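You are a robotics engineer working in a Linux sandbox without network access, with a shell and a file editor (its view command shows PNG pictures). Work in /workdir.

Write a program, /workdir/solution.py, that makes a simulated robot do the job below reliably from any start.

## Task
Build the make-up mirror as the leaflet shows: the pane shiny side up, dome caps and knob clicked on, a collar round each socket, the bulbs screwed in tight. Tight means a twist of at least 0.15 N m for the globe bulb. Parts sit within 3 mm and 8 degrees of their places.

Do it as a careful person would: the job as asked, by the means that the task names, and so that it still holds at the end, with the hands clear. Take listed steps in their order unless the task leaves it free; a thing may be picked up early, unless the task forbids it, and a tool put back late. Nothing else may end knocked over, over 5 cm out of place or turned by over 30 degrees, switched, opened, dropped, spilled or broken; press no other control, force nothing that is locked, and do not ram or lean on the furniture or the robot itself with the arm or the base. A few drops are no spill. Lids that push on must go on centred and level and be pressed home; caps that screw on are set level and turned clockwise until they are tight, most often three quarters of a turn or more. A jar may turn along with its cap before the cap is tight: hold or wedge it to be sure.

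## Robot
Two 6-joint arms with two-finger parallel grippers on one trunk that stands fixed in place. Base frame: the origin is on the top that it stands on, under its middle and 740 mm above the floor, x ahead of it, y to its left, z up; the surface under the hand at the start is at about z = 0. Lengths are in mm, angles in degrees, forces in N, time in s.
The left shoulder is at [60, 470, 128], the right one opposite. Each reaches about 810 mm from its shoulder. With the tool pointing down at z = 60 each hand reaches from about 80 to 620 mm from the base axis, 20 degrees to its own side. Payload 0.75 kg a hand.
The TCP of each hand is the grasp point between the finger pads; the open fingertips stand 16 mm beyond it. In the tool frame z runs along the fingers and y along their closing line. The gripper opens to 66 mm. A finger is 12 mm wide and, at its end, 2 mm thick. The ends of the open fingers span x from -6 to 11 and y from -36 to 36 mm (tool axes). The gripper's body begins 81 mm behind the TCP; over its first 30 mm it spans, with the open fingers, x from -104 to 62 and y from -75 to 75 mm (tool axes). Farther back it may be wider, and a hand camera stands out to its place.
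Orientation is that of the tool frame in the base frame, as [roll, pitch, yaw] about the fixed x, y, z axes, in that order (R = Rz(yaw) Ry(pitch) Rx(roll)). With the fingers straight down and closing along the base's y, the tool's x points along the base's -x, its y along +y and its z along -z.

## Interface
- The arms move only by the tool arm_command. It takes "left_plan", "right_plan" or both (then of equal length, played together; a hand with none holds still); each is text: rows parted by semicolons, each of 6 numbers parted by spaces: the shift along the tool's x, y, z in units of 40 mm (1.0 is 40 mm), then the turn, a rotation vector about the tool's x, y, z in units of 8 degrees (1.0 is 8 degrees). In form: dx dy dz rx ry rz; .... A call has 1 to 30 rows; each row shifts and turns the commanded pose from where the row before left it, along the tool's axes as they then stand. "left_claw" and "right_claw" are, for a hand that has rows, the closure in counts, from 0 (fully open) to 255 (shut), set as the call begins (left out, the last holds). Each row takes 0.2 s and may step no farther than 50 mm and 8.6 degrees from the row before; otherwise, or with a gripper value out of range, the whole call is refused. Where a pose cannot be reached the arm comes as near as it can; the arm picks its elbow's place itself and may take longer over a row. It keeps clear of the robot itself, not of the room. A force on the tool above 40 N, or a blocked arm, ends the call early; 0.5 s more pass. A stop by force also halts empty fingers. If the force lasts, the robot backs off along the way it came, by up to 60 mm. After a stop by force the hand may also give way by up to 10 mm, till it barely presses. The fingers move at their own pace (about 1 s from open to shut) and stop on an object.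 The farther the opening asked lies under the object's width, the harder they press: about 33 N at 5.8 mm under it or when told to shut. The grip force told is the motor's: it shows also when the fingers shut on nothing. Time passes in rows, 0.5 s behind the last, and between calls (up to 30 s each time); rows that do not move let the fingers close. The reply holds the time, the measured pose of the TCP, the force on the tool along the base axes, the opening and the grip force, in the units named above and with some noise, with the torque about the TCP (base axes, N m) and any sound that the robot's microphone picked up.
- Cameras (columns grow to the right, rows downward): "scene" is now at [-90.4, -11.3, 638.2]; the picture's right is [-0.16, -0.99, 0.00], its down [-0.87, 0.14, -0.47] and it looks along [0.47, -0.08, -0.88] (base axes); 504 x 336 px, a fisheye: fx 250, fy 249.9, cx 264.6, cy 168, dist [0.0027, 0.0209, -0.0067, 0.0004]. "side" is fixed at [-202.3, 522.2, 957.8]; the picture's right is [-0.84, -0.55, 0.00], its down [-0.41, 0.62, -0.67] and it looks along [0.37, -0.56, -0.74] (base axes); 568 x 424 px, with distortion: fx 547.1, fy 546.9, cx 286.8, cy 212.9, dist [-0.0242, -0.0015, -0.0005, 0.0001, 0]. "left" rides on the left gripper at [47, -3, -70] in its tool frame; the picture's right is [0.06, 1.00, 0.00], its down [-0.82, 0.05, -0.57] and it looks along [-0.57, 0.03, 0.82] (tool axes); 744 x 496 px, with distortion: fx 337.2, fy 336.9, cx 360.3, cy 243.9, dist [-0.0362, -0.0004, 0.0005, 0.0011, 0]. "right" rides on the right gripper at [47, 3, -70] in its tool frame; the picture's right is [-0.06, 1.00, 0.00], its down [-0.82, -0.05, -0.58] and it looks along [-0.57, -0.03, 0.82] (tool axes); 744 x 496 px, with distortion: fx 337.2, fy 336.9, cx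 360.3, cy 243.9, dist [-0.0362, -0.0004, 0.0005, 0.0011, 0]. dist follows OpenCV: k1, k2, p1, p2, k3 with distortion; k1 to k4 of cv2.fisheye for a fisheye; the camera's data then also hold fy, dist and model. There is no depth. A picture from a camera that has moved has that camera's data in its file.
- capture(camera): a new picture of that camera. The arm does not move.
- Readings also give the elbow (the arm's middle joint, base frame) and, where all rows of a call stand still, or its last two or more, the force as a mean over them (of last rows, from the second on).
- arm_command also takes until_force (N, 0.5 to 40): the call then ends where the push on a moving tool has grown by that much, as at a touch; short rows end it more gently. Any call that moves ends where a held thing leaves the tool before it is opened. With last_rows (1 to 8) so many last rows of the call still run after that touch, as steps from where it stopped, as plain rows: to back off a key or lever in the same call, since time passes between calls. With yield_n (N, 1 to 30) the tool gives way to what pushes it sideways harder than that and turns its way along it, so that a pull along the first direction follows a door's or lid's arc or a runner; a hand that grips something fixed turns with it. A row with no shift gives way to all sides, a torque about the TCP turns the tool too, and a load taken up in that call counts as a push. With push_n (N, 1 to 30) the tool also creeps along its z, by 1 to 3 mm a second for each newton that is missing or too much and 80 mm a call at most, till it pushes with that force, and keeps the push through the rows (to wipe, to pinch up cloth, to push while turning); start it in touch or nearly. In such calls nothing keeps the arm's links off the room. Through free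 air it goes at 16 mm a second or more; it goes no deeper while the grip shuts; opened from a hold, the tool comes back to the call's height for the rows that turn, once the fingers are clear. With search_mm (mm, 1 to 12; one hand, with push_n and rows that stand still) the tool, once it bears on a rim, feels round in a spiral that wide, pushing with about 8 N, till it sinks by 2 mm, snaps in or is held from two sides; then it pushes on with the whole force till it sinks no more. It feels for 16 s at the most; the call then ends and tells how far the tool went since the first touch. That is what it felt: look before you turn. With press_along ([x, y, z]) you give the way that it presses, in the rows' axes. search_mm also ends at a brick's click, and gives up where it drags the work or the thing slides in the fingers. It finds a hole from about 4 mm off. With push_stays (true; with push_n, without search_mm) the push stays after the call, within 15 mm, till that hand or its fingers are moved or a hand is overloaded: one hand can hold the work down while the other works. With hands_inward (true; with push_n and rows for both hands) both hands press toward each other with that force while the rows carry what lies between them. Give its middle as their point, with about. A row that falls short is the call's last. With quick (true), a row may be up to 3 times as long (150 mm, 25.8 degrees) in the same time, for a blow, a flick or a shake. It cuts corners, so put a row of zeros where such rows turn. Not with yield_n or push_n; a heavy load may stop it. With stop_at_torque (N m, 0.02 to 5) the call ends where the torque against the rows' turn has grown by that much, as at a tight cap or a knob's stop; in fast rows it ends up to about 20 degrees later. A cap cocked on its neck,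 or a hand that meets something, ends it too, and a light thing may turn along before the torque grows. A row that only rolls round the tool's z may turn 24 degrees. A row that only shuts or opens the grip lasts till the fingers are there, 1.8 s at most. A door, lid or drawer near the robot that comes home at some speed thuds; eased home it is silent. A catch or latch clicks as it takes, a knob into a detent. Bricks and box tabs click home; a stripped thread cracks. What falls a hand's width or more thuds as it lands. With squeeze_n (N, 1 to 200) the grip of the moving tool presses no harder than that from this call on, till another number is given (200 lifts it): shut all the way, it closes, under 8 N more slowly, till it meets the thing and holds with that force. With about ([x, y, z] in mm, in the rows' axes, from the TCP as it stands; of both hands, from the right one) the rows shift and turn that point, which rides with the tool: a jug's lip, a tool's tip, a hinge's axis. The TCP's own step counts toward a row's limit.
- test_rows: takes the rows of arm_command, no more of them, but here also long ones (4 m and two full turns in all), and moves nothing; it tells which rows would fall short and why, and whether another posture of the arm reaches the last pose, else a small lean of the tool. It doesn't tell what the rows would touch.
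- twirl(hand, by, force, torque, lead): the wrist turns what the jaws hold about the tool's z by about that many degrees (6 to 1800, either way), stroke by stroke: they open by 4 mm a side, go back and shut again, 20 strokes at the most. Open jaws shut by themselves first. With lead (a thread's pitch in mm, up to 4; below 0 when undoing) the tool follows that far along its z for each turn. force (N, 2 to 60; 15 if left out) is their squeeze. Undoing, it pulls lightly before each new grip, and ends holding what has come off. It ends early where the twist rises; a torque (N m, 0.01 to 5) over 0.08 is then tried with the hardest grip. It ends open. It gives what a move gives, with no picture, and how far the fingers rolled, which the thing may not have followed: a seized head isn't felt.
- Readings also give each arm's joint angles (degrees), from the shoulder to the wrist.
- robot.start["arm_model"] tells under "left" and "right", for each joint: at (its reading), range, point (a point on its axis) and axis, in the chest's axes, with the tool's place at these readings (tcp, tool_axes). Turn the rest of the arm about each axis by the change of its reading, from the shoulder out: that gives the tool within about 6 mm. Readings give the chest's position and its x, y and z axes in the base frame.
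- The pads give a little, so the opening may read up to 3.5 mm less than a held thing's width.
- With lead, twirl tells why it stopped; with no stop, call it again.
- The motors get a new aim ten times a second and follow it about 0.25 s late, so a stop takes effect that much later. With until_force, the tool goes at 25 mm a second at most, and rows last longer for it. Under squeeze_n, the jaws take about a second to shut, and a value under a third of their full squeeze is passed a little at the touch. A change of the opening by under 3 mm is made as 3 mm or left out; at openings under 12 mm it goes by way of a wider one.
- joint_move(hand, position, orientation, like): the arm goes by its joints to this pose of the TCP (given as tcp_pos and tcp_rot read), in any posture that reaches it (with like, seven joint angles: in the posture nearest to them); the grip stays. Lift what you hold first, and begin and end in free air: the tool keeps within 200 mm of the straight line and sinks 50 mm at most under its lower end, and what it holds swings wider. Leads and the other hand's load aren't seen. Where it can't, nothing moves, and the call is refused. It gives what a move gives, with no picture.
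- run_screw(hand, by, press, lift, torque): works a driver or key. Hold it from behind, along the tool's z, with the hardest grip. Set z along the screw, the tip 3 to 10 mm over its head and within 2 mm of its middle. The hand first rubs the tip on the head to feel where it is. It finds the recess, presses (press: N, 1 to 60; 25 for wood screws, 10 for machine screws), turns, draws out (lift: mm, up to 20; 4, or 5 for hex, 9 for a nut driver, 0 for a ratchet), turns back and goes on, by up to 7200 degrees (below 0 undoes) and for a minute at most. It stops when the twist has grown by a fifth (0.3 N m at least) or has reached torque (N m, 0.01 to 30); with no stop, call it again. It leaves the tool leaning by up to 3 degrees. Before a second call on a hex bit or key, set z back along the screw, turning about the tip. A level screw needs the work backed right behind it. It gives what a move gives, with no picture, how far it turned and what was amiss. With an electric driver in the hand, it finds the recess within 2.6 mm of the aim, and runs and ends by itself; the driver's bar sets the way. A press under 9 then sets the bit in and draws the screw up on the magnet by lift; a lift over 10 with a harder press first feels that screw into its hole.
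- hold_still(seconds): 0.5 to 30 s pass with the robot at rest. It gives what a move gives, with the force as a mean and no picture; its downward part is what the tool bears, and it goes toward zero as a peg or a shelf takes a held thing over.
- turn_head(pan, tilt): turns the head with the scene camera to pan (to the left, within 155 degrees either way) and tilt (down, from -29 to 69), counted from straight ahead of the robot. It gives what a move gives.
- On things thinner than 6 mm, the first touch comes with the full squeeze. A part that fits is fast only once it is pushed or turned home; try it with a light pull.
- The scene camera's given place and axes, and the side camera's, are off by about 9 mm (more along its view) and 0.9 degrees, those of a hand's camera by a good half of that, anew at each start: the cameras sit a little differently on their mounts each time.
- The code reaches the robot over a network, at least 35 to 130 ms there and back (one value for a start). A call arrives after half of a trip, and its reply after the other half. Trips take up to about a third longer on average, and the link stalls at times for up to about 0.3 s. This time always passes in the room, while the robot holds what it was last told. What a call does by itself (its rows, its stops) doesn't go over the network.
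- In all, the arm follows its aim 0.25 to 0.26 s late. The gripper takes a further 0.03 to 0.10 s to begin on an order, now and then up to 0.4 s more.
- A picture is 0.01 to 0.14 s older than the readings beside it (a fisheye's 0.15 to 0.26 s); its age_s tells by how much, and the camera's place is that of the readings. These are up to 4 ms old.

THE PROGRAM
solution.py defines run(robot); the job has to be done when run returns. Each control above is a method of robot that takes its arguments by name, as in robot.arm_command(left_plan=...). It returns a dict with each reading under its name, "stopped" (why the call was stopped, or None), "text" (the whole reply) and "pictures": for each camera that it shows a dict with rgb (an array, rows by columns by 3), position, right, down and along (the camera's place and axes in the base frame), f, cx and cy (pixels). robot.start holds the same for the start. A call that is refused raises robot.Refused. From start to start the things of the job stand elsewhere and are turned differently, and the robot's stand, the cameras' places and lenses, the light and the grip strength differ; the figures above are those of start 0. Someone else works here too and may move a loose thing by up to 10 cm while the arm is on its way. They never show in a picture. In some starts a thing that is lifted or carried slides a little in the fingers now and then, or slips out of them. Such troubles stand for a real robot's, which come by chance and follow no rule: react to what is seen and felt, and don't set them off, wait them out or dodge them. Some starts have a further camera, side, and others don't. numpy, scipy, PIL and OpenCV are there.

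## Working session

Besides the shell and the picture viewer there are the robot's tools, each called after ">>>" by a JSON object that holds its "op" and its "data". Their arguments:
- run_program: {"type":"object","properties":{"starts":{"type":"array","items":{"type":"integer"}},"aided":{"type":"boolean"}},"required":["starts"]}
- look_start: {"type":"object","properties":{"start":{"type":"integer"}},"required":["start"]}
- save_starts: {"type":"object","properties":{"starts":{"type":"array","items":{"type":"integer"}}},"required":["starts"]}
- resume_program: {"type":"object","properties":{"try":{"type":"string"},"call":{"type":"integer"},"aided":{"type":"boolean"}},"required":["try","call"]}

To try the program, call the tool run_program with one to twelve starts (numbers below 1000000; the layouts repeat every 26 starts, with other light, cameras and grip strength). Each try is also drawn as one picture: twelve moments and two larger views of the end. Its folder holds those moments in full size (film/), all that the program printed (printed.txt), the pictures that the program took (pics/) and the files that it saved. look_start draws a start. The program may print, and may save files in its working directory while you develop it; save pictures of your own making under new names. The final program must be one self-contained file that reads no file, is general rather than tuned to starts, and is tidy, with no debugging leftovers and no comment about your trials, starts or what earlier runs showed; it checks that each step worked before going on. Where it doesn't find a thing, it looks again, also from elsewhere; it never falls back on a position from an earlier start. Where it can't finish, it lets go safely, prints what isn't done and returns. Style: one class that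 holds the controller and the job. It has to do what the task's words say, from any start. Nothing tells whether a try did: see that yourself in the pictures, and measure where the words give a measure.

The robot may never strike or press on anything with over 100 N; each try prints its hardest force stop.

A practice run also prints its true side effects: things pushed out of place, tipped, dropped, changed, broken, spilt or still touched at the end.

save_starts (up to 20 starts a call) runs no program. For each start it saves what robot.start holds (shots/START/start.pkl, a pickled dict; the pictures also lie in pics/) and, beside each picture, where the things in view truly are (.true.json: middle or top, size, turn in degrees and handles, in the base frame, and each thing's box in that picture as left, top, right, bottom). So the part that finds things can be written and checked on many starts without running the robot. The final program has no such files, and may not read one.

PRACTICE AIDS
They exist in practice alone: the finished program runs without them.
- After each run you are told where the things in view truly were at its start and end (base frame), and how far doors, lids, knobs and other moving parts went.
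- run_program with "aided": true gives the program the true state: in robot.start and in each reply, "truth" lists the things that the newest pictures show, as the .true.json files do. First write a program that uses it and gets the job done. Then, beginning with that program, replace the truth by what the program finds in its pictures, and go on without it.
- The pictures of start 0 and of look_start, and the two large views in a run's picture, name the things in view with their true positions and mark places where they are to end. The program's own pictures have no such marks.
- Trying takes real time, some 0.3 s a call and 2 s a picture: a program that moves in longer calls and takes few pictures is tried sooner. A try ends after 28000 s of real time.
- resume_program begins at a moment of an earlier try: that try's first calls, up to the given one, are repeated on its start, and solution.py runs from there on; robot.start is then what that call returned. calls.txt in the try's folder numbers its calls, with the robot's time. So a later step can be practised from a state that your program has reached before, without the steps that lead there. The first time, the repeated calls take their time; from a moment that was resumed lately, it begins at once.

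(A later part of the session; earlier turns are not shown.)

```bash
cd /workdir; cat src/a_geometry.py; cat src/c_motion.py | head -330
```

```text
"""Builds the make-up mirror: pane, dome caps, knob, socket collars and bulbs, in the leaflet's order.

The arms' readings are some degrees off, so each arm first calibrates itself on pictures of the mirror frame.
Things are then located by fitting their outlines to the hand cameras' pictures, before each grasp and again
in the hand. Poses are 4 x 4 matrices in the base frame; lengths are in mm and angles in degrees.
"""
import itertools
from types import SimpleNamespace as Record

import cv2
import numpy as np
from numpy.linalg import inv, norm

# ---- The things of the job. Round parts have their origin on their axis, with z up when they are fitted. ----

BOARD_TOP, BORDER_TOP, STANDOFF_TOP, SOCKET_TOP, PIN_TOP, SHAFT_TOP, RACK_TOP, REST_TOP = 32, 35, 48, 50, 62, 47, 24, 30
FRAME_HALF, BOARD_HALF, BORDER_WIDTH = np.array([175, 130]), np.array([163, 118]), 10.6
PANE_HALF, PANE_THICKNESS, RACK_HALF = np.array([85, 90]), 5, np.array([65, 105])
LEAFLET_HALF_WIDTH, LEAFLET_LEAN, LEAFLET_TOP = 210, np.tan(np.radians(30)), 290
HOLES = np.array([(x, y) for x in (-66, 66) for y in (-71, 71)])
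PANE_SEAT = np.array([0, 18])
STUDS, SHAFT = HOLES + PANE_SEAT, np.array([0, -98])
SOCKETS = np.array([(x, y) for x in (-130, 130) for y in (80, 0, -80)])
RACK_HOLES = np.array([(x, y) for x in (-37, 37) for y in (-74, 0, 74)])
COLLAR_BORE = 11.9
LYING_LEAN, THREAD_PITCH, THREAD_LENGTH = 74, 2.8, 8.4
TIGHT = 0.3  # N m as read: the 0.15 that is asked, the wrist's friction and a margin
BULB_LENGTH = 57.5  # from the middle of the globe to the end of the base

# Heights of the origin: entry, where the part meets its seat; engaged, where it cannot fall off; seated, at the end.
# outline: convex pieces as (radius, height) rings.
CAP = Record(name="dome cap", colour="gold", radius=9, height=16, seats=STUDS, entry=PIN_TOP, engaged=58, seated=53,
             outline=[[(9, 0), (9, 10.8), (7.4, 13), (4, 16)]])
KNOB = Record(name="knob", colour="dark", radius=12, height=18, seats=[SHAFT], entry=SHAFT_TOP, engaged=43, seated=35,
              outline=[[(12, 0), (12, 17), (11, 18)]])
COLLAR = Record(name="collar", colour="gold", radius=18, height=16, seats=SOCKETS, entry=SOCKET_TOP, engaged=39,
                seated=BOARD_TOP, outline=[[(18, 0), (18, 16)]])
BULB = Record(name="bulb", colour="white", radius=22.5, height=22.5, seats=SOCKETS, entry=SOCKET_TOP + BULB_LENGTH,
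              engaged=103.5, seated=91,
              outline=[[(18.1, -13.8), (13.7, -27.9)], [(13.7, -27.9), (12.8, -38.4), (11.1, -42.1)],
                       [(6.5, -42.1), (6.5, -BULB_LENGTH)]])
KINDS = (CAP, KNOB, COLLAR, BULB)

# ---- The robot. Joints: waist, shoulder, elbow, forearm roll, wrist pitch, wrist roll. ----

UPPER_ARM, FOREARM, HAND = np.array([59.55, 0, 300]), 300, 199.8
STRAIGHTEST_ELBOW = 27
JOINT_RANGE = np.array([(-76.5, -70, STRAIGHTEST_ELBOW - 6, -170, 11, -172), (62, 67, 159, 170, 124, 172)])  # left arm
MIRRORED = np.array([-1, 1, 1, -1, 1, -1])
OPEN_WIDTH = 66
FULL_SQUEEZE = 200
RELAY_COST = 3  # what laying a part down on the way adds to the cost of a plan
GLOBE_GRIP = np.array([0, 0, 4])  # the point of the tool that lies at a globe's middle while it is turned
HOVER = 45  # how far short of a grasp the last look is taken
FINGER_CORNERS = np.array([(8.8, -33.1, 15.7), (-0.95, -32.7, 14.7), (8.8, 33.1, 15.7), (-0.95, 32.7, 14.7)])
# Cuts through a finger, from its tip: z, least and most x, inner and outer face beyond half the opening.
FINGER_CUTS = [(15.7, -1, 9, 0, 2), (-22, -12, 15, 2.2, 20), (-50, -20, 20, 3.5, 30), (-61, -24, 30, 3, 31),
               (-72, -24, 30, 3, 31)]
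# Balls (x, y, z, radius) that cover a finger, with y beyond half the opening, and the rest of the gripper.
FINGER_BALLS = np.array([(1, 1, 13.5, 2.2), (7, 1, 13.5, 2.2), (0, 2, 6, 4), (7, 2, 6, 4), (3, 4, -4, 7.5),
                         (2, 6, -16, 11), (1, 11, -33, 17), (3, 14, -60, 25)])
BODY_BALLS = np.array([(x, y, -95, 21) for x in (-17, 10) for y in (-60, -30, 0, 30, 60)]
                      + [(52, 0, -79, 17), (35, 0, -92, 14), (-45, 0, -130, 22), (-82, 0, -124, 34),
                         (-5, 0, -135, 38), (0, 0, -200, 40)])


# ---- Geometry ----

def spin(axis, angle):
    """Rotation matrices about a coordinate axis."""
    angle = np.radians(angle)
    i, j = (axis + 1) % 3, (axis + 2) % 3
    R = np.zeros(np.shape(angle) + (3, 3))
    R[..., axis, axis] = 1
    R[..., i, i] = R[..., j, j] = np.cos(angle)
    R[..., j, i], R[..., i, j] = np.sin(angle), -np.sin(angle)
    return R


def pose(R=np.eye(3), at=(0, 0, 0)):
    R, at = np.asarray(R, float), np.asarray(at, float)
    M = np.zeros(np.broadcast_shapes(R.shape[:-2], at.shape[:-1]) + (4, 4))
    M[..., :3, :3], M[..., :3, 3], M[..., 3, 3] = R, at, 1
    return M


def shift(x, y, z):
    return pose(at=(x, y, z))


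def lifted(M, height):
    return shift(0, 0, height) @ M


def carry(M, points):
    """Points (or one point) of a body, given the body's pose or poses."""
    points = np.asarray(points, float)
    if points.ndim == 1:
        return M[..., :3, :3] @ points + M[..., :3, 3]
    return points @ np.swapaxes(M[..., :3, :3], -1, -2) + M[..., None, :3, 3]


def twist(v):
    """The pose of a shift and a rotation vector."""
    return pose(cv2.Rodrigues(np.radians(np.asarray(v[3:], float)))[0], v[:3])


def untwist(M):
    w = np.stack([M[..., 2, 1] - M[..., 1, 2], M[..., 0, 2] - M[..., 2, 0], M[..., 1, 0] - M[..., 0, 1]], -1) / 2
    sine = norm(w, axis=-1) + 1e-12
    angle = np.degrees(np.arctan2(sine, (M[..., 0, 0] + M[..., 1, 1] + M[..., 2, 2] - 1) / 2))
    return np.concatenate([M[..., :3, 3], w * (angle / sine)[..., None]], -1)


def unit(v):
    return v / (norm(v, axis=-1, keepdims=True) + 1e-12)


def bearing(v):
    return np.degrees(np.arctan2(v[..., 1], v[..., 0]))


def lean_of(M):
    """The angle between a pose's z axis and the vertical."""
    return np.degrees(np.arccos(np.clip(M[..., 2, 2], -1, 1)))


def flat(M, height=0):
    return pose(spin(2, bearing(M[:3, 0])), (M[0, 3], M[1, 3], height))


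def tool_turn(heading, tilt):
    """The tool with a level closing line: the camera faces the heading and the fingers lean that way by tilt."""
    return spin(2, heading) @ spin(1, 180 - np.asarray(tilt))


def tool_poses(point, offset, headings, tilts):
    """Tool poses that bring the tool's point `offset` to `point`, and the tilt of each."""
    heading, tilt = (a.ravel() for a in np.meshgrid(headings, tilts))
    R = tool_turn(heading, tilt)
    return pose(R, point - R @ np.asarray(offset, float)), tilt


def turn_onto(a, b):
    """The least rotation that brings the direction a onto b."""
    axis = np.cross(a, b)
    return cv2.Rodrigues(unit(axis) * np.arctan2(norm(axis), a @ b))[0]


def placements(grip, point, lean, headings=range(0, 360, 10)):
    """Tool poses that bring a held part's origin to a point with its axis leaning so, the closing line about level."""
    tilts = np.arange(-85, 86)
    off = abs(lean_of(tool_turn(0, tilts) @ grip[:3, :3]) - lean)
    R = tool_turn(0, tilts[(off + 0.1 * abs(tilts)).argmin()])
    axis = R @ grip[:3, 2]
    R = spin(2, np.array(headings)) @ turn_onto(axis, spin(2, bearing(axis)) @ spin(1, lean)[:, 2]) @ R
    return pose(R, point - R @ grip[:3, 3])


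def pane_hold(edge, slew, flip, tilt=0, width=PANE_THICKNESS, depth=28):
    """The tool pose in which the lower finger, `depth` from its tip, lies at a point of the pane's lower edge.

    edge: a pose at that point with x into the pane; slew: the fingers' angle from x; flip: the camera's side.
    """
    along, up = spin(2, slew)[:, 0], np.array([0, 0, flip])
    R = np.stack([np.cross(up, along), up, along], 1)
    return edge @ pose(spin(1, tilt)) @ pose(R, R @ (-4, 0, depth - 16) + (0, 0, width / 2))


def hinged(edge, distance, tilt):
    """An edge of the pane, raised by tilting the pane about a line that far from it."""
    return edge @ pose(spin(1, tilt), (distance, 0, 0)) @ shift(-distance, 0, 0)


def ring(radius, centre, count=32):
    angle = np.arange(count) * 2 * np.pi / count
    return np.asarray(centre, float) + radius * np.stack([np.cos(angle), np.sin(angle), 0 * angle], 1)


def ball(radius, centre):
    rim = ring(radius, (0, 0, 0), 8)
    return centre + np.vstack([rim, rim @ spin(0, 90), rim @ spin(1, 90)])


def solve(misfit, x, steps, scale=np.inf):
    """Gauss-Newton with a unit prior on x; misfits well over `scale` count little."""
    for _ in range(steps):
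        r = misfit(x)
        J = np.stack([(misfit(x + 1e-3 * e) - r) / 1e-3 for e in np.eye(len(x))], 1)
        weighted = J.T / (1 + (r / scale) ** 2)
        x = x - np.linalg.solve(weighted @ J + np.eye(len(x)), weighted @ r + x)
    return x


def cheapest(options):
    return min((option for option in options if np.isfinite(option.cost)), key=lambda option: option.cost, default=None)


def block(M, half, top, rounding=0, bottom=-100, lean=0):
    """An obstacle: an upright rounded box about a pose, which may lean along the pose's x."""
    return M[0, 3], M[1, 3], np.radians(bearing(M[:3, 0])), half[0], half[1], rounding, bottom, top, lean


def post(at, radius, top, lean=0):
    return block(shift(at[0], at[1], 0), (0, 0), top, radius, lean=lean)


def distance_to(blocks, points):
    """The signed distance from each point to the nearest obstacle."""
    x, y, yaw, half_x, half_y, rounding, bottom, top, lean = np.array(blocks, np.float32).T
    points = points.astype(np.float32)
    dx, dy, z = points[..., 0, None] - x, points[..., 1, None] - y, points[..., 2, None]
    a = abs(dx * np.cos(yaw) + dy * np.sin(yaw) - lean * z) - half_x
    b = abs(dy * np.cos(yaw) - dx * np.sin(yaw)) - half_y
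    side = np.sqrt(np.maximum(a, 0) ** 2 + np.maximum(b, 0) ** 2) + np.minimum(np.maximum(a, b), 0) - rounding
    side, over = side / np.sqrt(1 + lean ** 2), np.maximum(z - top, bottom - z)
    return (np.sqrt(np.maximum(side, 0) ** 2 + np.maximum(over, 0) ** 2) + np.minimum(np.maximum(side, over), 0)).min(-1)


def block_points(obstacle):
    """Points on an obstacle's surface whose hull is the obstacle."""
    x, y, yaw, half_x, half_y, rounding, bottom, top, lean = obstacle
    edge = ring(1, (0, 0, 0), 12) @ spin(2, 15)
    edge = rounding * edge + np.sign(edge) * (half_x, half_y, 0)
    edge = np.vstack([edge, (edge + np.roll(edge, 1, 0)) / 2])
    points = np.vstack([edge + (lean * z, 0, z) for z in np.linspace(max(bottom, 0), top, 3)])
    return carry(pose(spin(2, np.degrees(yaw)), (x, y, 0)), points)


def part_blocks(kind, M):
    """A loose or fitted part as obstacles."""
    if kind is BULB:
        balls = [(0, 22.5), (-32, 14), (-52, 8)]
    elif M[2, 2] > 0.9:
        return [post(M[:3, 3], kind.radius, M[2, 3] + kind.height)]
    else:
        balls = [(kind.height / 2, kind.radius + 2)]
    return [post(at, radius, at[2] + radius) for z, radius in balls for at in [carry(M, (0, 0, z))]]


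# ---- Arm model, in axes at the shoulder ----

def forward(q):
    """The tool's pose, the elbow and the wrist for joint angles."""
    q = np.moveaxis(np.asarray(q, float), -1, 0)
    upper = spin(2, q[0]) @ spin(1, q[1])
    fore = upper @ spin(1, q[2] - 90)
    hand = fore @ spin(0, q[3]) @ spin(1, q[4]) @ spin(0, q[5])
    elbow = upper @ UPPER_ARM
    wrist = elbow + FOREARM * fore[..., 0]
    return pose(hand @ spin(1, 90), wrist + HAND * hand[..., 0]), elbow, wrist


def backward(M):
    """Joint angles for tool poses, with the elbow up and the wrist bent forward; NaN where out of reach."""
    wrist = M[..., :3, 3] - HAND * M[..., :3, 2]
    upper, span = norm(UPPER_ARM), norm(wrist, axis=-1)
    crook = np.degrees(np.arctan2(UPPER_ARM[0], UPPER_ARM[2]))
    with np.errstate(invalid="ignore"):
        shoulder = np.degrees(np.arccos(wrist[..., 2] / span)
                              - np.arccos((upper ** 2 + span ** 2 - FOREARM ** 2) / (2 * upper * span))) - crook
        elbow = np.degrees(np.arccos((span ** 2 - upper ** 2 - FOREARM ** 2) / (2 * upper * FOREARM))) + crook
    waist = bearing(wrist)
    W = spin(1, 90 - shoulder - elbow) @ spin(2, -waist) @ M[..., :3, :3] @ spin(1, -90)
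    return np.stack([waist, shoulder, elbow, np.degrees(np.arctan2(W[..., 1, 0], -W[..., 2, 0])),
                     np.degrees(np.arccos(np.clip(W[..., 0, 0], -1, 1))),
                     np.degrees(np.arctan2(W[..., 0, 1], W[..., 0, 2]))], -1)


def joint_lag(q, sense):
    """How far the command has to lead the soft joints, by their load and the sense in which each last moved."""
    tool, elbow, wrist = forward(q)
    hand = carry(tool, (-15, 0, -110))
    outward = spin(2, q[0])[:, 0] / 1000
    on_shoulder = (hand / 2 + (wrist + elbow) / 4) @ outward
    on_elbow = (0.7 * hand + 0.15 * wrist - 0.85 * elbow) @ outward
    forearm = unit(wrist - elbow)
    axes = np.array([forearm, unit(np.cross(forearm, tool[:3, 2]))])
    on_wrist = np.cross(hand - wrist, axes)[:, 2] / 1000
    sag = np.r_[0, 2.7 * on_shoulder, 1.85 * on_elbow, 2.3 * on_wrist, 0]
    return sense * (0.08, 0.15 + 1.35 * on_shoulder, 0.35, 0.12, 0.13, 0.15) - sag


def rows_between(poses):
    """The steps from pose to pose in the units of arm_command, each cut up to fit a row."""
    rows = []
    for start, end in zip(poses, poses[1:]):
        step = untwist(inv(start) @ end)
        count = int(max(norm(step[:3]) / 49, norm(step[3:]) / 8.4)) + 1
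        stops = np.array([twist(step * i / count) for i in range(count + 1)])
        rows += list(untwist(inv(stops[:-1]) @ stops[1:]) / (40, 40, 40, 8, 8, 8))
    return rows


# What the robot's own controller keeps the grippers out of, by its readings.
KEEP_OUT = [post((60, 470), 113, 165), post((60, -470), 113, 165), post((0, 0), 55, 700, lean=-0.03)]


def gripper_balls(width):
    finger = FINGER_BALLS + (0, width / 2, 0, 0)
    return np.vstack([finger, finger * (1, -1, 1, 1), BODY_BALLS])


class MirrorBuilder:
    """The controller and the job. A step that goes wrong raises RuntimeError, and is then tried anew."""

    def __init__(self, robot):
        self.robot = robot
        self.casts = {}
        self.frame = self.leaflet = self.rack = self.pane = self.rest = None
        self.pane_fitted = False
        self.loose, self.fitted = [], []
        self.snapped = False
        self.frame_in_doubt = False
        self.searches = 0
        self.shunned = []  # tool poses at which something went wrong; plans keep away from them
        self.left, self.right = self.arms = [self.new_arm("left", 1), self.new_arm("right", -1)]
        self.busy = self.left
        self.read(robot.start)
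        for arm in self.arms:
            camera = camera_pose(robot.start["pictures"][arm.name])
            arm.mount = arm.read_mount = inv(arm.shoulder @ forward(arm.q)[0]) @ camera

    # ---- Arms ----

    @staticmethod
    def new_arm(name, side):
        """base, offset and mount are the true shoulder, joint zeros and camera, once calibrated."""
        shoulder = shift(60, 470 * side, 128)
        return Record(name=name, side=side, shoulder=shoulder, base=shoulder, offset=np.zeros(6), mount=None,
                      read_mount=None, q=None, sense=np.zeros(6), width=OPEN_WIDTH, held=None, calibrated=False,
                      range=JOINT_RANGE if side > 0 else np.sort(JOINT_RANGE * MIRRORED, axis=0),
                      home=np.array([12 * side, -12, 82, 0, 105, 0.]))

    def read(self, reply):
        for arm in self.arms:
            roll, pitch, yaw = reply[arm.name + "_tcp_rot"]
            tool = pose(spin(2, yaw) @ spin(1, pitch) @ spin(0, roll), reply[arm.name + "_tcp_pos"])
            q = backward(inv(arm.shoulder) @ tool)
            if not np.isfinite(q).all():
                q = np.delete(reply[arm.name + "_joint angles"], 2) * (MIRRORED if arm.side > 0 else 1)
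            arm.q, arm.width = q, reply[arm.name + "_gripper_width"]
        self.snapped |= "snap" in str(reply.get("heard"))
        return reply

    def holder(self):
        return next((arm for arm in self.arms if arm.held), None)

    def nearest_arm(self, point):
        return min(self.arms, key=lambda arm: norm((point - arm.base[:3, 3])[:2]))

    def other(self, arm):
        return self.right if arm is self.left else self.left

    @staticmethod
    def tool(arm, q=None):
        """Where the tool truly is, now or at the joint readings q."""
        return arm.base @ forward((arm.q if q is None else q) + arm.offset)[0]

    @staticmethod
    def joints(arm, tool):
        """The joint readings at which the tool truly has these poses; NaN where it cannot."""
        true = backward(inv(arm.base) @ tool)
        q = true - arm.offset
        allowed = ((q > arm.range[0]) & (q < arm.range[1])).all(-1) & (true[..., 2] > STRAIGHTEST_ELBOW)
        return np.where(allowed[..., None], q, np.nan)

    @staticmethod
    def leeway(arm, q):
        """How far each joint is from the end of its range."""
        return np.minimum(q - arm.range[0], arm.range[1] - q)

    def command(self, arm, rows, width=None, **options):
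        self.busy = arm
        for first in range(0, len(rows), 30):
            options[arm.name + "_plan"] = "; ".join(" ".join("%.5f" % v for v in row) for row in rows[first:first + 30])
            if width is not None:
                options[arm.name + "_claw"] = int(round(255 * (1 - np.clip(width / OPEN_WIDTH, 0, 1))))
            reply = self.read(self.robot.arm_command(**options))
            if reply["stopped"]:
                break
        return reply

    def drive(self, arm, goals, width=None, pace=1.0):
        """Move through these joint angles, with the command leading the joints by their lag."""
        corners = np.vstack([arm.q, goals])
        path = np.vstack([np.linspace(a, b, int(abs(b - a).max()) + 2)[:-1] for a, b in zip(corners, corners[1:])]
                         + [corners[-1]])
        tools = forward(path)[0]
        steps = untwist(inv(tools[:-1]) @ tools[1:])
        length = np.r_[0, np.cumsum(np.maximum(norm(steps[:, :3], axis=1) / 45, norm(steps[:, 3:], axis=1) / 8) + 1e-9)]
        count = int(length[-1] / pace + 1.9)
        share = np.cumsum(np.r_[0.5, np.ones(count - 2), 0.4] if count > 1 else [1])
        stops = np.stack([np.interp(share / share[-1] * length[-1], length, joint) for joint in path.T], 1)
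        commands, last = [arm.q + joint_lag(arm.q, arm.sense)], arm.q
        for q in stops:
            moving = abs(q - last) > 0.04
            arm.sense, last = np.where(moving, np.sign(q - last), arm.sense), np.where(moving, q, last)
            commands.append(q + joint_lag(q, arm.sense))
        reply = self.command(arm, rows_between(forward(commands + commands[-1:] * 2)[0]), width)
        if reply["stopped"]:
            raise RuntimeError("the %s arm was stopped: %s" % (arm.name, reply["stopped"]))
        return reply

    def line(self, arm, start, end):
        """Joint angles along the straight way between two poses of the tool."""
        step = untwist(inv(start) @ end)
        count = int(max(norm(step[:3]) / 8, norm(step[3:]) / 3)) + 1
        return self.joints(arm, np.array([start @ twist(step * (i + 1) / count) for i in range(count)]))

    def glide(self, arm, goal, width=None, pace=0.5):
        way = self.line(arm, self.tool(arm), goal)
        if np.isnan(way[-1]).any():
            raise RuntimeError("the %s arm cannot reach its goal" % arm.name)
        return self.drive(arm, way[~np.isnan(way).any(1)], width, pace)

    def settle(self, arm, goal, point, within, depth=None):
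        """Glide to a pose, and correct until the tool's `point` is that near its place, across and in height."""
        for _ in range(6):
            self.glide(arm, goal)
            off = carry(self.tool(arm), point) - carry(goal, point)
            if norm(off[:2]) < within and abs(off[2]) < (depth or within):
                return
        if norm(off) > within + 3:
            raise RuntimeError("the %s arm stays %.0f mm off its goal" % (arm.name, norm(off)))

    def rise(self, arm, height, width=None):
        """Go straight up, as far as the arm can."""
        way = self.line(arm, self.tool(arm), lifted(self.tool(arm), height))
        way = way[~np.isnan(way).any(1)]
        self.drive(arm, way if len(way) else arm.q - (0, height / 9, 0, 0, 0, 0), width, 0.5)

    def set_fingers(self, arm, width, **options):
        return self.command(arm, np.zeros((1, 6)), width, **options)

    def press(self, arm, force, rows, **options):
        """Creep straight down until the tool pushes with this force."""
        down = [float(v) for v in -self.tool(arm)[2, :3]]
        return self.command(arm, np.zeros((rows, 6)), push_n=force, press_along=down, **options)

    def load_pose(self, arm):
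        return self.tool(arm) @ arm.held.grip

    # ---- Keeping clear ----

    def arm_blocks(self, arm):
        """The hand and the forearm as obstacles to the other arm."""
        tool, elbow, wrist = forward(arm.q + arm.offset)
        balls = [(carry(tool, (0, 0, -25)), 50), (carry(tool, (-20, 0, -105)), 90), (wrist, 55), ((wrist + elbow) / 2, 70)]
        return [block(pose(at=at), (0, 0), at[2] + radius, radius, at[2] - radius)
                for point, radius in balls for at in [carry(arm.base, point)]]

    def base_blocks(self):
        return [post(arm.base[:2, 3], radius, top) for arm in self.arms for radius, top in ((108, 22), (80, 170))]

    def mast_blocks(self):
        foot = (self.left.base[:2, 3] + self.right.base[:2, 3]) / 2 - (60, 0)
        return [post(foot, 55, 45), post(foot, 38, 700, lean=-0.08)]

    def rack_blocks(self):
        return [] if self.rack is None else [block(self.rack, RACK_HALF, RACK_TOP)]

    def furniture(self):
        blocks = self.base_blocks() + self.mast_blocks() + self.rack_blocks() + [block(shift(850, 0, 0), (60, 2000), 2000)]
        if self.leaflet is not None:
            blocks.append(block(self.leaflet @ shift(36, 0, 0), (40, LEAFLET_HALF_WIDTH), LEAFLET_TOP, 6, lean=LEAFLET_LEAN))
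        if self.rest is not None:
            blocks.append(block(self.rest, (45, 45), REST_TOP))
        return blocks

    def pane_blocks(self):
        if self.pane is None:
            return []
        heights = carry(self.pane, np.c_[HOLES * 1.3, np.zeros(4)])[:, 2]
        return [block(self.pane, PANE_HALF, heights.max() + PANE_THICKNESS, bottom=heights.min())]

    def frame_blocks(self):
        if self.frame is None:
            return []
        blocks = [block(self.frame, FRAME_HALF, BOARD_TOP)]
        for axis, side in itertools.product((0, 1), (-1, 1)):
            across = np.eye(2)[axis]
            middle = pose(at=np.r_[side * across * (FRAME_HALF - 6), 0])
            blocks.append(block(self.frame @ middle, np.where(across, 6, FRAME_HALF), BORDER_TOP))
        for places, radius, top in (SOCKETS, 11, SOCKET_TOP), (STUDS, 8, STANDOFF_TOP), (STUDS, 3.5, PIN_TOP), ([SHAFT], 3, SHAFT_TOP):
            blocks += [post(self.on_frame(place), radius, top) for place in places]
        return blocks

    def on_frame(self, place, height=0):
        return carry(self.frame, np.r_[place, height])

    def seat_pose(self, part):
        return self.frame @ shift(*part.kind.seats[part.seat], part.height)

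    def ground(self, point):
        """The heights at which a part could rest at this point."""
        def over(M, half):
            return M is not None and (abs(carry(inv(M), point)[:2]) < half).all()

        if self.pane_fitted and over(self.pane, PANE_HALF):
            return [STANDOFF_TOP + PANE_THICKNESS]
        if over(self.frame, FRAME_HALF):
            on_socket = norm(carry(inv(self.frame), point)[:2] - SOCKETS, axis=1).min() < 14
            return [BOARD_TOP] + [SOCKET_TOP] * int(on_socket)
        return [RACK_TOP if over(self.rack, RACK_HALF) else 0]

    def obstacles(self, skip=None):
        blocks = self.furniture() + self.frame_blocks() + ([] if skip == "pane" else self.pane_blocks())
        for part in self.loose:
            blocks += [] if part is skip else part_blocks(part.kind, part.pose)
        for part in self.fitted:
            blocks += [] if part is skip else part_blocks(part.kind, self.seat_pose(part))
        return blocks

    @staticmethod
    def load_balls(held):
        """Balls that cover a held thing, in the tool's axes."""
        if held is None:
            return np.zeros((0, 4))
        if held.kind is BULB:
            balls = np.array([(0, 0, 0, 22.5), (0, 0, -32, 14), (0, 0, -51, 7)])
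        elif held.kind is None:
            balls = np.array([(x, y, 2.5, 6) for x in np.linspace(-82, 82, 7) for y in np.linspace(-87, 87, 7)])
        else:
            balls = np.array([(0, 0, held.kind.height / 2, held.kind.radius + 1)])
        return np.c_[carry(held.grip, balls[:, :3]), balls[:, 3]]

    def gaps(self, arm, q, blocks, width, load=None):
        """For each set of joint angles, the room around each ball of the gripper, its load and the forearm."""
        q = np.atleast_2d(q)
        tool, elbow, wrist = forward(q + arm.offset)
        balls = np.vstack([gripper_balls(width), self.load_balls(load)])
        forearm = np.stack([elbow + share * (wrist - elbow) for share in (0, 0.3, 0.55, 0.8)], 1)
        points = carry(arm.base, np.concatenate([carry(tool, balls[:, :3]), forearm], 1))
        room = np.concatenate([distance_to(blocks, points[i:i + 64]) for i in range(0, len(points), 64)])
        read = carry(arm.shoulder @ forward(q)[0], gripper_balls(width)[:, :3])
        room[:, :read.shape[1]] = np.minimum(room[:, :read.shape[1]], distance_to(KEEP_OUT, read))
        return np.minimum(room, points[..., 2]) - np.r_[balls[:, 3], [36] * 4]

    def crowding(self, arm, q, blocks, width, margin=1):
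        """A cost for coming near things: infinite where the arm cannot go or would come within the margin."""
        cost, reached = np.full(len(q), np.inf), ~np.isnan(q).any(1)
        if reached.any():
            gaps = self.gaps(arm, q[reached], blocks, width)
            radius = np.r_[gripper_balls(width)[:, 3], [36] * 4]
            least, ample = np.where(radius > 13, 2.5, 0) + margin - 1, np.minimum(1.5 * radius, 22)
            near = (np.maximum(1 - gaps / ample, 0) ** 2).sum(1)
            cost[reached] = np.where((gaps > least).all(1), near, np.inf)
        return cost

    @staticmethod
    def effort(start, q):
        """Roughly the seconds that a move takes."""
        return np.nan_to_num(norm((q - start) * (1.6, 1.6, 1.3, 1, 1, 1), axis=-1) / 40, nan=np.inf)

    def unease(self, tools):
        """A cost for tool poses like those at which something went wrong before."""
        cost = np.zeros(len(tools))
        for shunned in self.shunned:
            apart = untwist(inv(shunned) @ tools)
            cost += 4 * ((norm(apart[:, :3], axis=1) < 70) & (norm(apart[:, 3:], axis=1) < 22))
        return cost

    def travel(self, arm, goal, width=None, pace=1.0):
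        """Go to joint angles in free air, arching over whatever is in the way."""
        if np.isnan(goal).any():
            raise RuntimeError("the %s arm cannot reach its goal" % arm.name)
        blocks, start = self.obstacles() + self.arm_blocks(self.other(arm)), arm.q
        spread = max(arm.width, width or 0)
        raises = [np.array(step, float) for step in [(0, 0, 0, 0, 0, 0), (0, -8, 0, 0, 0, 0), (0, -18, 0, 0, 0, 0),
                                                     (0, -14, -14, 0, 0, 0), (0, -35, 15, 0, 0, 0)]]
        routes = [[start + a, goal + b] for a in raises for b in raises]
        routes += [[start + a, np.r_[start[0], arm.home[1:5], start[5]], np.r_[goal[0], arm.home[1:5], goal[5]], goal + b]
                   for a in raises[:3] for b in raises[:3]]
        routes = [np.vstack([start, np.clip(route, *arm.range), goal]) for route in routes]
        ends = self.gaps(arm, [start, goal], blocks, spread, arm.held).min(1)
        best = (-np.inf, None)
        for route in sorted(routes, key=lambda route: self.effort(route[:-1], route[1:]).sum()):
            path = np.vstack([np.linspace(a, b, int(abs(b - a).max() / 2) + 2) for a, b in zip(route, route[1:])])
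            away = self.effort(start, path), self.effort(goal, path)
            wanted = np.minimum(22, np.minimum(ends[0] - 1 + 15 * away[0], ends[1] - 1 + 15 * away[1]))
            spare = (self.gaps(arm, path, blocks, spread, arm.held).min(1) - wanted).min()
            if spare > best[0]:
                best = (spare, route)
            if spare >= 0:
                break
        if best[0] < -12:
            raise RuntimeError("the %s arm finds no free way" % arm.name)
        self.drive(arm, best[1][1:], width, pace)
        if norm((self.tool(arm) - self.tool(arm, goal))[:3, 3]) > 25:
            raise RuntimeError("the %s arm fell short of its goal" % arm.name)

    def park(self, arm):
        if abs(arm.q - arm.home)[:5].max() > 5:
            self.travel(arm, np.r_[arm.home[:5], arm.q[5]])
```

```bash
cd /workdir; cat src/b_vision.py
```

```text
# ---- Pictures ----

def ramp(value, start, end):
    return np.clip((value - start) / (end - start), 0, 1)


def colours(picture):
    """The smoothed picture, its brightness, and how red and how yellow it is."""
    image = cv2.GaussianBlur(picture["rgb"].astype(np.float32), (0, 0), 0.7) + 6
    r, g, b = cv2.split(image)
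    return image, (r + g + b) / 3, np.log(r / g), np.log(g / b)


def colour_cast(picture):
    """How far a camera's colours are off, judged by the green table."""
    _, light, red, yellow = colours(picture)
    lit = light > 80
    table = lit & (red < np.percentile(red[lit], 8) + 0.04)
    return float(np.median(red[table])) + 0.145, float(np.median(yellow[table])) - 0.16


def camera_pose(picture):
    u, _, v = np.linalg.svd(np.array([picture["right"], picture["down"], picture["along"]]).T)
    return pose(u @ v, picture["position"])


def make_view(picture, cast, camera):
    """A picture with its lens, its pose and a soft mask for each colour of the job."""
    image, light, red, yellow = colours(picture)
    red, yellow = red - cast[0], yellow - cast[1]
    lit = ramp(light, 50, 70)
    green, pink = ramp(red, -0.04, -0.12), ramp(red, 0.09, 0.15) * ramp(yellow, 0.24, 0.16) * lit
    known = (green * lit * (yellow < 0.26) + pink)[::4, ::4] > 0.8
    light = light / (np.median((light / (1 + 0.55 * pink))[::4, ::4][known]) if known.sum() > 200 else 140)
    plain = (1 - green - pink) * ramp(red, 0.24, 0.14) * ramp(yellow, 0.6, 0.4)
    masks = dict(green=green, pink=pink, plain=plain, gold=ramp(yellow, 0.4, 0.8) * ramp(red, -0.1, 0.05),
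                 wood=ramp(yellow, 0.2, 0.3) * ramp(yellow, 0.8, 0.6) * ramp(red, 0.08, 0.18),
                 white=plain * ramp(light, 0.65, 1.05), bright=np.minimum(light, 2),
                 dark=np.maximum(ramp(light, 0.55, 0.3), ramp(light, 0.85, 0.55) * plain))
    return Record(image=image, masks=masks, pose=camera, hidden=np.zeros(light.shape, np.uint8),
                  focal=np.array([picture["f"], picture["fy"]]), centre=np.array([picture["cx"], picture["cy"]]),
                  lens=np.array(picture["dist"], float), fisheye=picture["model"] == "fisheye")


def pixels(view, points):
    """Where points in the camera's axes are seen."""
    k = view.lens
    if view.fisheye:
        radius = norm(points[..., :2], axis=-1) + 1e-9
        angle = np.arctan2(radius, points[..., 2])
        bent = angle * np.polyval([k[3], k[2], k[1], k[0], 1], angle ** 2)
        return points[..., :2] * (bent / radius)[..., None] * view.focal + view.centre
    xy = points[..., :2] / np.maximum(points[..., 2:], 1)
    x, y = xy[..., 0], xy[..., 1]
    r2 = np.minimum(x * x + y * y, 4)
    gain = 1 + r2 * (k[0] + r2 * (k[1] + r2 * k[4])) + np.clip(2 * k[2] * y + 2 * k[3] * x, -0.1, 0.1)
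    return (xy * gain[..., None] + r2[..., None] * (k[3], k[2])) * view.focal + view.centre


def project(view, points, M=np.eye(4)):
    return pixels(view, carry(inv(view.pose) @ M, points))


def sight(view, pixel):
    """The direction in which a hand camera sees a pixel."""
    K = np.array([[view.focal[0], 0, view.centre[0]], [0, view.focal[1], view.centre[1]], [0, 0, 1]])
    xy = cv2.undistortPoints(np.array([[pixel]], float), K, view.lens).ravel()
    return view.pose[:3, :3] @ unit(np.r_[xy, 1])


def sample(image, at, outside=None):
    at = np.clip(at, -9999, 9999).astype(np.float32)
    border = dict(borderMode=cv2.BORDER_REPLICATE) if outside is None else dict(borderValue=outside)
    return cv2.remap(image, at[..., 0], at[..., 1], cv2.INTER_LINEAR, **border)


def paint(view, mask, points, margin=0):
    """Fill the outline of a convex body into a mask."""
    seen = carry(inv(view.pose), points)
    seen = seen[seen[:, 2] > 5]
    if len(seen) > 2:
        hull = cv2.convexHull(np.clip(pixels(view, seen), -9999, 9999).round().astype(np.int32))
        cv2.fillConvexPoly(mask, hull, 1)
        if margin:
            cv2.polylines(mask, [hull], True, 1, 2 * margin)


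def in_view(view, at):
    return sample(view.hidden, at[None], 1)[0] == 0


def search_from_above(view, image, height, half, yaws, rim=16):
    """The pose of the level rectangle that stands out best in a signed image, and its score (2 at best)."""
    grid = np.stack(np.meshgrid(np.arange(-100, 800, 4.), np.arange(-800, 800, 4.), [height], indexing="ij"), -1)[:, :, 0]
    seen = carry(inv(view.pose), grid)
    above = sample(image * (view.hidden == 0), pixels(view, seen), 0) * (seen[..., 2] > 20)
    reach = np.arange(-(int(norm(half) + rim) // 4 + 2), int(norm(half) + rim) // 4 + 3) * 4.
    offsets = np.stack(np.meshgrid(reach, reach, indexing="ij"), -1)
    best = (-np.inf, None)
    for yaw in yaws:
        beyond = (abs(offsets @ spin(2, yaw)[:2, :2]) - half).max(-1)
        inside, band, around = beyond < 0, (beyond < 0) & (beyond > -rim), (beyond > 0) & (beyond < rim)
        template = (inside / inside.sum() + band / band.sum()) / 2 - around / around.sum()
        score = cv2.filter2D(above, -1, template.astype(np.float32), borderType=cv2.BORDER_CONSTANT)
        spot = np.unravel_index(score.argmax(), score.shape)
        if score[spot] > best[0]:
            best = (score[spot], pose(spin(2, yaw), grid[spot] * (1, 1, 0)))
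    return best[1], best[0]


def search_frame(view, start, spread):
    """The pose near `start` at which the frame's pink board and gold border cover the picture best.

    spread: how far it may be off along and about the camera's axes.
    """
    rim = np.array([(s, t)[::order] for s in (-1, 1) for t in np.linspace(-1, 1, 9) for order in (1, -1)])
    inside, border, outside = (np.c_[rim * (BOARD_HALF + beyond), np.full(len(rim), BORDER_TOP)] for beyond in (-9, 5, 24))
    dice, mean, spread = np.random.default_rng(0), np.zeros(6), np.array(spread, float)
    for blur in 9, 6, 4, 3, 2, 2:
        pink, gold = (cv2.GaussianBlur((2 * view.masks[colour] - 1) * (view.hidden == 0), (0, 0), blur) for colour in ("pink", "gold"))
        steps = mean + spread * dice.standard_normal((600, 6))
        poses = view.pose @ np.array([twist(step) for step in steps]) @ inv(view.pose) @ start
        score = sum(sample(image, project(view, points, poses), 0).sum(1) for image, points in ((pink, inside), (gold, border), (-pink, outside)))
        best = steps[np.argsort(-score)[:30]]
        mean, spread = best.mean(0), 1.2 * best.std(0)
    return poses[score.argmax()]


# ---- Outlines. A trace is (points of a body, points a little along the edge, points off the body, colour). ----

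def line_trace(start, end, outward, colour, count=30):
    start, end = np.asarray(start, float), np.asarray(end, float)
    points = start + (np.arange(count)[:, None] + 0.5) / count * (end - start)
    return points, points + 0.1 * unit(end - start), points + 0.1 * np.asarray(outward), colour


def ring_trace(radius, centre, outward, colour, count=24):
    points = ring(radius, centre, count)
    spoke = 0.1 * unit(points - centre)
    return points, points + np.cross((0, 0, 1), spoke), points + outward * spoke, colour


def some(trace, chosen):
    return trace[0][chosen], trace[1][chosen], trace[2][chosen], trace[3]


def hull_traces(view, M, pieces, shades):
    """The silhouette of a body that is made of convex pieces."""
    seen = [project(view, piece, M) for piece in pieces]
    hulls = [cv2.convexHull(at.astype(np.float32), returnPoints=False)[:, 0] for at in seen]
    traces = []
    for i, (piece, colour) in enumerate(zip(pieces, shades)):
        loop = np.r_[hulls[i], hulls[i][0]]
        length = np.r_[0, np.cumsum(norm(np.diff(seen[i][loop], axis=0), axis=1))] + 1e-9
        stops = np.linspace(0, length[-1], int(np.clip(length[-1] / 2.5, 16, 64)), endpoint=False)
        points, ahead, behind = (np.stack([np.interp((stops + d) % length[-1], length, c) for c in piece[loop].T], 1)
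                                 for d in (0, 0.7, -0.7))
        at, free = project(view, points, M), np.ones(len(points), bool)
        for j in set(range(len(pieces))) - {i}:
            corners = seen[j][hulls[j]]
            normal = unit(np.roll(corners, -1, 0) - corners) @ [[0, -1], [1, 0]]
            free &= (at @ normal.T - (corners * normal).sum(1)).max(1) > 0.3
        away = points + 0.1 * unit(points - piece.mean(0))
        traces.append(some((points, points + ahead - behind, away, colour), free))
    return traces


def part_pieces(view, M, kind):
    pieces = [np.vstack([ring(radius, (0, 0, z)) for radius, z in piece]) for piece in kind.outline]
    if kind is BULB:
        eye = carry(inv(M), view.pose[:3, 3])
        share = min(kind.radius / norm(eye), 0.9)
        facing = spin(2, bearing(eye)) @ spin(1, np.degrees(np.arccos(unit(eye)[2])))
        pieces.insert(0, kind.radius * ring(np.sqrt(1 - share ** 2), (0, 0, share), 48) @ facing.T)
    return pieces


def part_traces(view, M, kind):
    pieces = part_pieces(view, M, kind)
    traces = hull_traces(view, M, pieces, ["white"] * 3 + [None] if kind is BULB else [kind.colour])
    if kind is COLLAR and len(traces[0][0]) > 40:
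        eye = carry(inv(M), view.pose[:3, 3])
        near, far = (kind.height, 0) if eye[2] > 0 else (0, kind.height)
        mouth, end = (ring_trace(COLLAR_BORE, np.array([0, 0, z]), -1, "gold", 32) for z in (near, far))
        through = norm((end[0] + (eye - end[0]) * (near - far) / (eye[2] - far))[:, :2], axis=1) < COLLAR_BORE - 1
        traces += [mouth, some(end, through)]
    return traces


def body_traces(view, M, kind=BULB):
    """The silhouette of a bulb's globe or of another part's body."""
    return hull_traces(view, M, part_pieces(view, M, kind)[:1], [kind.colour])


def rack_traces(view, M):
    box = np.array([(x, y, z) for x in (-1, 1) for y in (-1, 1) for z in (0, RACK_TOP)]) * np.r_[RACK_HALF, 1]
    return hull_traces(view, M, [box], ["wood"]) + [ring_trace(7.5, np.r_[hole, RACK_TOP], -1, None, 8) for hole in RACK_HOLES]


def leaflet_face(across, heights):
    return np.array([(z * LEAFLET_LEAN, y * LEAFLET_HALF_WIDTH, z) for y in across for z in heights])


def leaflet_traces(view, M):
    """The foot of the leaflet and the lower part of its sides."""
    sides = [line_trace(*leaflet_face([side], [10, 130]), (0, side, 0), "plain", 15) for side in (-1, 1)]
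    return sides + [line_trace(*leaflet_face([-1, 1], [0]), (-1, 0, 0), "plain", 40)]


def frame_traces(view, M, bare=True):
    """The frame's gold border and sockets, and the standoffs while no pane hides them."""
    eye, traces = carry(inv(M), view.pose[:3, 3]), []
    for axis, side, (outward, extra) in itertools.product((0, 1), (-1, 1), ((-1, 0), (1, BORDER_WIDTH))):
        across, along = side * np.eye(3)[axis], np.eye(3)[1 - axis] * BOARD_HALF[1 - axis]
        middle = across * (BOARD_HALF[axis] + extra) + (0, 0, BORDER_TOP)
        if (eye - middle) @ across * outward < 0:
            traces.append(line_trace(middle - along, middle + along, across * outward, "gold", 40))
    for socket in SOCKETS:
        top = np.r_[socket, SOCKET_TOP]
        rim = ring_trace(11, top, 1, "white")
        far = ((rim[0] - top) * (eye - rim[0])).sum(1) < 0
        traces += [ring_trace(7.3, top, -1, "bright"), some(rim, far)]
    for stud in STUDS if bare else []:
        standoff = np.vstack([ring(8, np.r_[stud, z]) for z in (BOARD_TOP, STANDOFF_TOP)])
        traces += hull_traces(view, M, [standoff], ["gold"])
    return traces


def pane_traces(view, M):
    """The outline of the pane and of its holes."""
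    eye = carry(inv(M), view.pose[:3, 3])
    traces = [ring_trace(4.5, np.r_[hole, PANE_THICKNESS], -1, None, 12) for hole in HOLES]
    for axis, side in itertools.product((0, 1), (-1, 1)):
        across, along = side * np.eye(3)[axis], np.eye(3)[1 - axis] * PANE_HALF[1 - axis]
        middle = across * PANE_HALF[axis] + (0, 0, PANE_THICKNESS * (eye @ across < PANE_HALF[axis]))
        traces.append(line_trace(middle - along, middle + along, across, "plain"))
    return traces


def find_edges(view, at, normal, colour, reach):
    """Along each normal, the nearest clear edge, by preference one where the colour ends; also whether there is one."""
    steps = np.arange(-reach - 2, reach + 2.01, 0.5)
    line = at[:, None] + normal[:, None] * steps[:, None]
    seen = sample(view.image, line)
    change = norm(seen[:, 5:-3] - seen[:, 3:-5], axis=2)
    steps, score = steps[4:-4], change * (sample(view.hidden, line[:, 4:-4], 1) == 0)
    if colour:
        mask = sample(view.masks[colour], line)
        score = score * np.clip(0.25 + mask[:, :-8] - mask[:, 8:], 0, 1)
    score = score * np.exp(-0.6 * (steps / reach) ** 2)
    row, best = np.arange(len(at)), np.clip(score.argmax(1), 2, len(steps) - 3)
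    best = best + np.argmax([change[row, best + d] for d in (-1, 0, 1)], 0) - 1
    before, peak, after = (change[row, best + d] for d in (-1, 0, 1))
    offset = steps[best] + np.clip((before - after) / np.minimum(before - 2 * peak + after, -1e-6), -2, 2) / 4
    return at + normal * offset[:, None], (score.max(1) > 1.5) & (peak >= before) & (peak >= after)


def fit(view, traces_of, start, spread, reaches, pivot=None):
    """Move a body from `start` until its outline lies on the picture's edges.

    spread: how far it may be off along and about the axes of `pivot` (the base's, at the body, if not given).
    Gives the pose, how many outline points agree and are visible, and the share that agree of those and of all.
    """
    pivot = pose(at=start[:3, 3]) if pivot is None else pivot
    spread, back, x = np.asarray(spread, float), inv(pivot) @ start, np.zeros(6)
    for reach in reaches:
        M, matches, total, visible = pivot @ twist(x * spread) @ back, [], 0, 0
        for points, ahead, away, colour in traces_of(view, M):
            if not len(points):
                continue
            at = project(view, points, M)
            free = in_view(view, at) & (carry(inv(view.pose) @ M, points)[:, 2] > 30)
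            total, visible = total + len(at), visible + free.sum()
            if free.any():
                normal = unit(project(view, ahead, M) - at) @ [[0, -1], [1, 0]]
                normal *= np.sign((normal * (project(view, away, M) - at)).sum(1))[:, None]
                found, clear = find_edges(view, at[free], normal[free], colour, reach)
                matches.append((points[free][clear], found[clear], normal[free][clear]))
        if sum(len(match[0]) for match in matches) < 6:
            return Record(pose=start, count=0, visible=visible, share=0, whole=0)
        points, found, normal = (np.concatenate(column) for column in zip(*matches))

        def misfit(y):
            return ((project(view, points, pivot @ twist(y * spread) @ back) - found) * normal).sum(1)

        x = solve(misfit, x, 3, reach / 4)
        count = (abs(misfit(x)) < np.maximum(0.9, 110 / norm(carry(inv(view.pose) @ M, points), axis=1))).sum()
    return Record(pose=pivot @ twist(x * spread) @ back, count=count, visible=visible, share=count / visible, whole=count / total)


def best_fit(results):
    return max(results, key=lambda seen: seen.count * seen.share, default=Record(count=0, share=0, whole=0))


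def overlap(view, M, kind, image):
    """The sum of a signed image over a part's silhouette."""
    hulls = [cv2.convexHull(np.clip(project(view, piece, M), -999, 1999).round().astype(np.int32))
             for piece in part_pieces(view, M, kind)]
    corners = np.vstack(hulls)[:, 0]
    low = np.clip(corners.min(0), 0, np.array(image.shape[::-1]) - 1)
    patch = image[low[1]:max(corners[:, 1].max(), low[1]) + 1, low[0]:max(corners[:, 0].max(), low[0]) + 1]
    mask = np.zeros(patch.shape, np.uint8)
    for hull in hulls:
        cv2.fillConvexPoly(mask, (hull - low).astype(np.int32), 1)
    return float((patch * mask).sum())


def finger_corners(brightest):
    """The pixels of FINGER_CORNERS, from the brightest that each pixel was in several pictures."""
    large = cv2.resize(brightest, None, fx=3, fy=3, interpolation=cv2.INTER_LINEAR)
    gap = np.median(large[450:900, 960:1260])
    outlines = cv2.findContours((large < (gap + 46) / 2).astype(np.uint8), cv2.RETR_EXTERNAL, cv2.CHAIN_APPROX_NONE)[0]
    fingers = sorted(sorted(outlines, key=cv2.contourArea)[-2:], key=lambda outline: outline[:, 0, 0].mean())
    corners = []
    for outline, inward in zip(fingers, (1, -1)):
        edge = (outline[:, 0] - 1) / 3
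        first, second = edge[(edge @ (inward, -1)).argmax()], edge[(edge @ (inward, 0.08)).argmax()]
        a, b, tip = norm(edge - first, axis=1), norm(edge - second, axis=1), norm(first - second)
        lines = []
        for near in (a > 7) & (a < 40) & (b > tip), (a > 3) & (b > 3) & (a + b < tip + 2), (b > 4) & (b < 40) & (a > tip):
            if near.sum() < 5:
                return None
            dx, dy, x, y = cv2.fitLine(edge[near].astype(np.float32), cv2.DIST_HUBER, 0, 0.01, 0.01).ravel()
            lines.append((dy, -dx, dx * y - dy * x))
        corners += [point[:2] / point[2] for point in (np.cross(lines[0], lines[1]), np.cross(lines[1], lines[2]))]
    return np.array(corners) if len(corners) == 4 else None


def finger_pieces(width):
    """Convex pieces that cover both fingers, in the tool's axes."""
    cuts = [[(x, y + width / 2, z) for x in (low, high) for y in (inner, outer)]
            for z, low, high, inner, outer in FINGER_CUTS]
    return [np.array(a + b) * (1, side, 1) for a, b in zip(cuts, cuts[1:]) for side in (-1, 1)]
```

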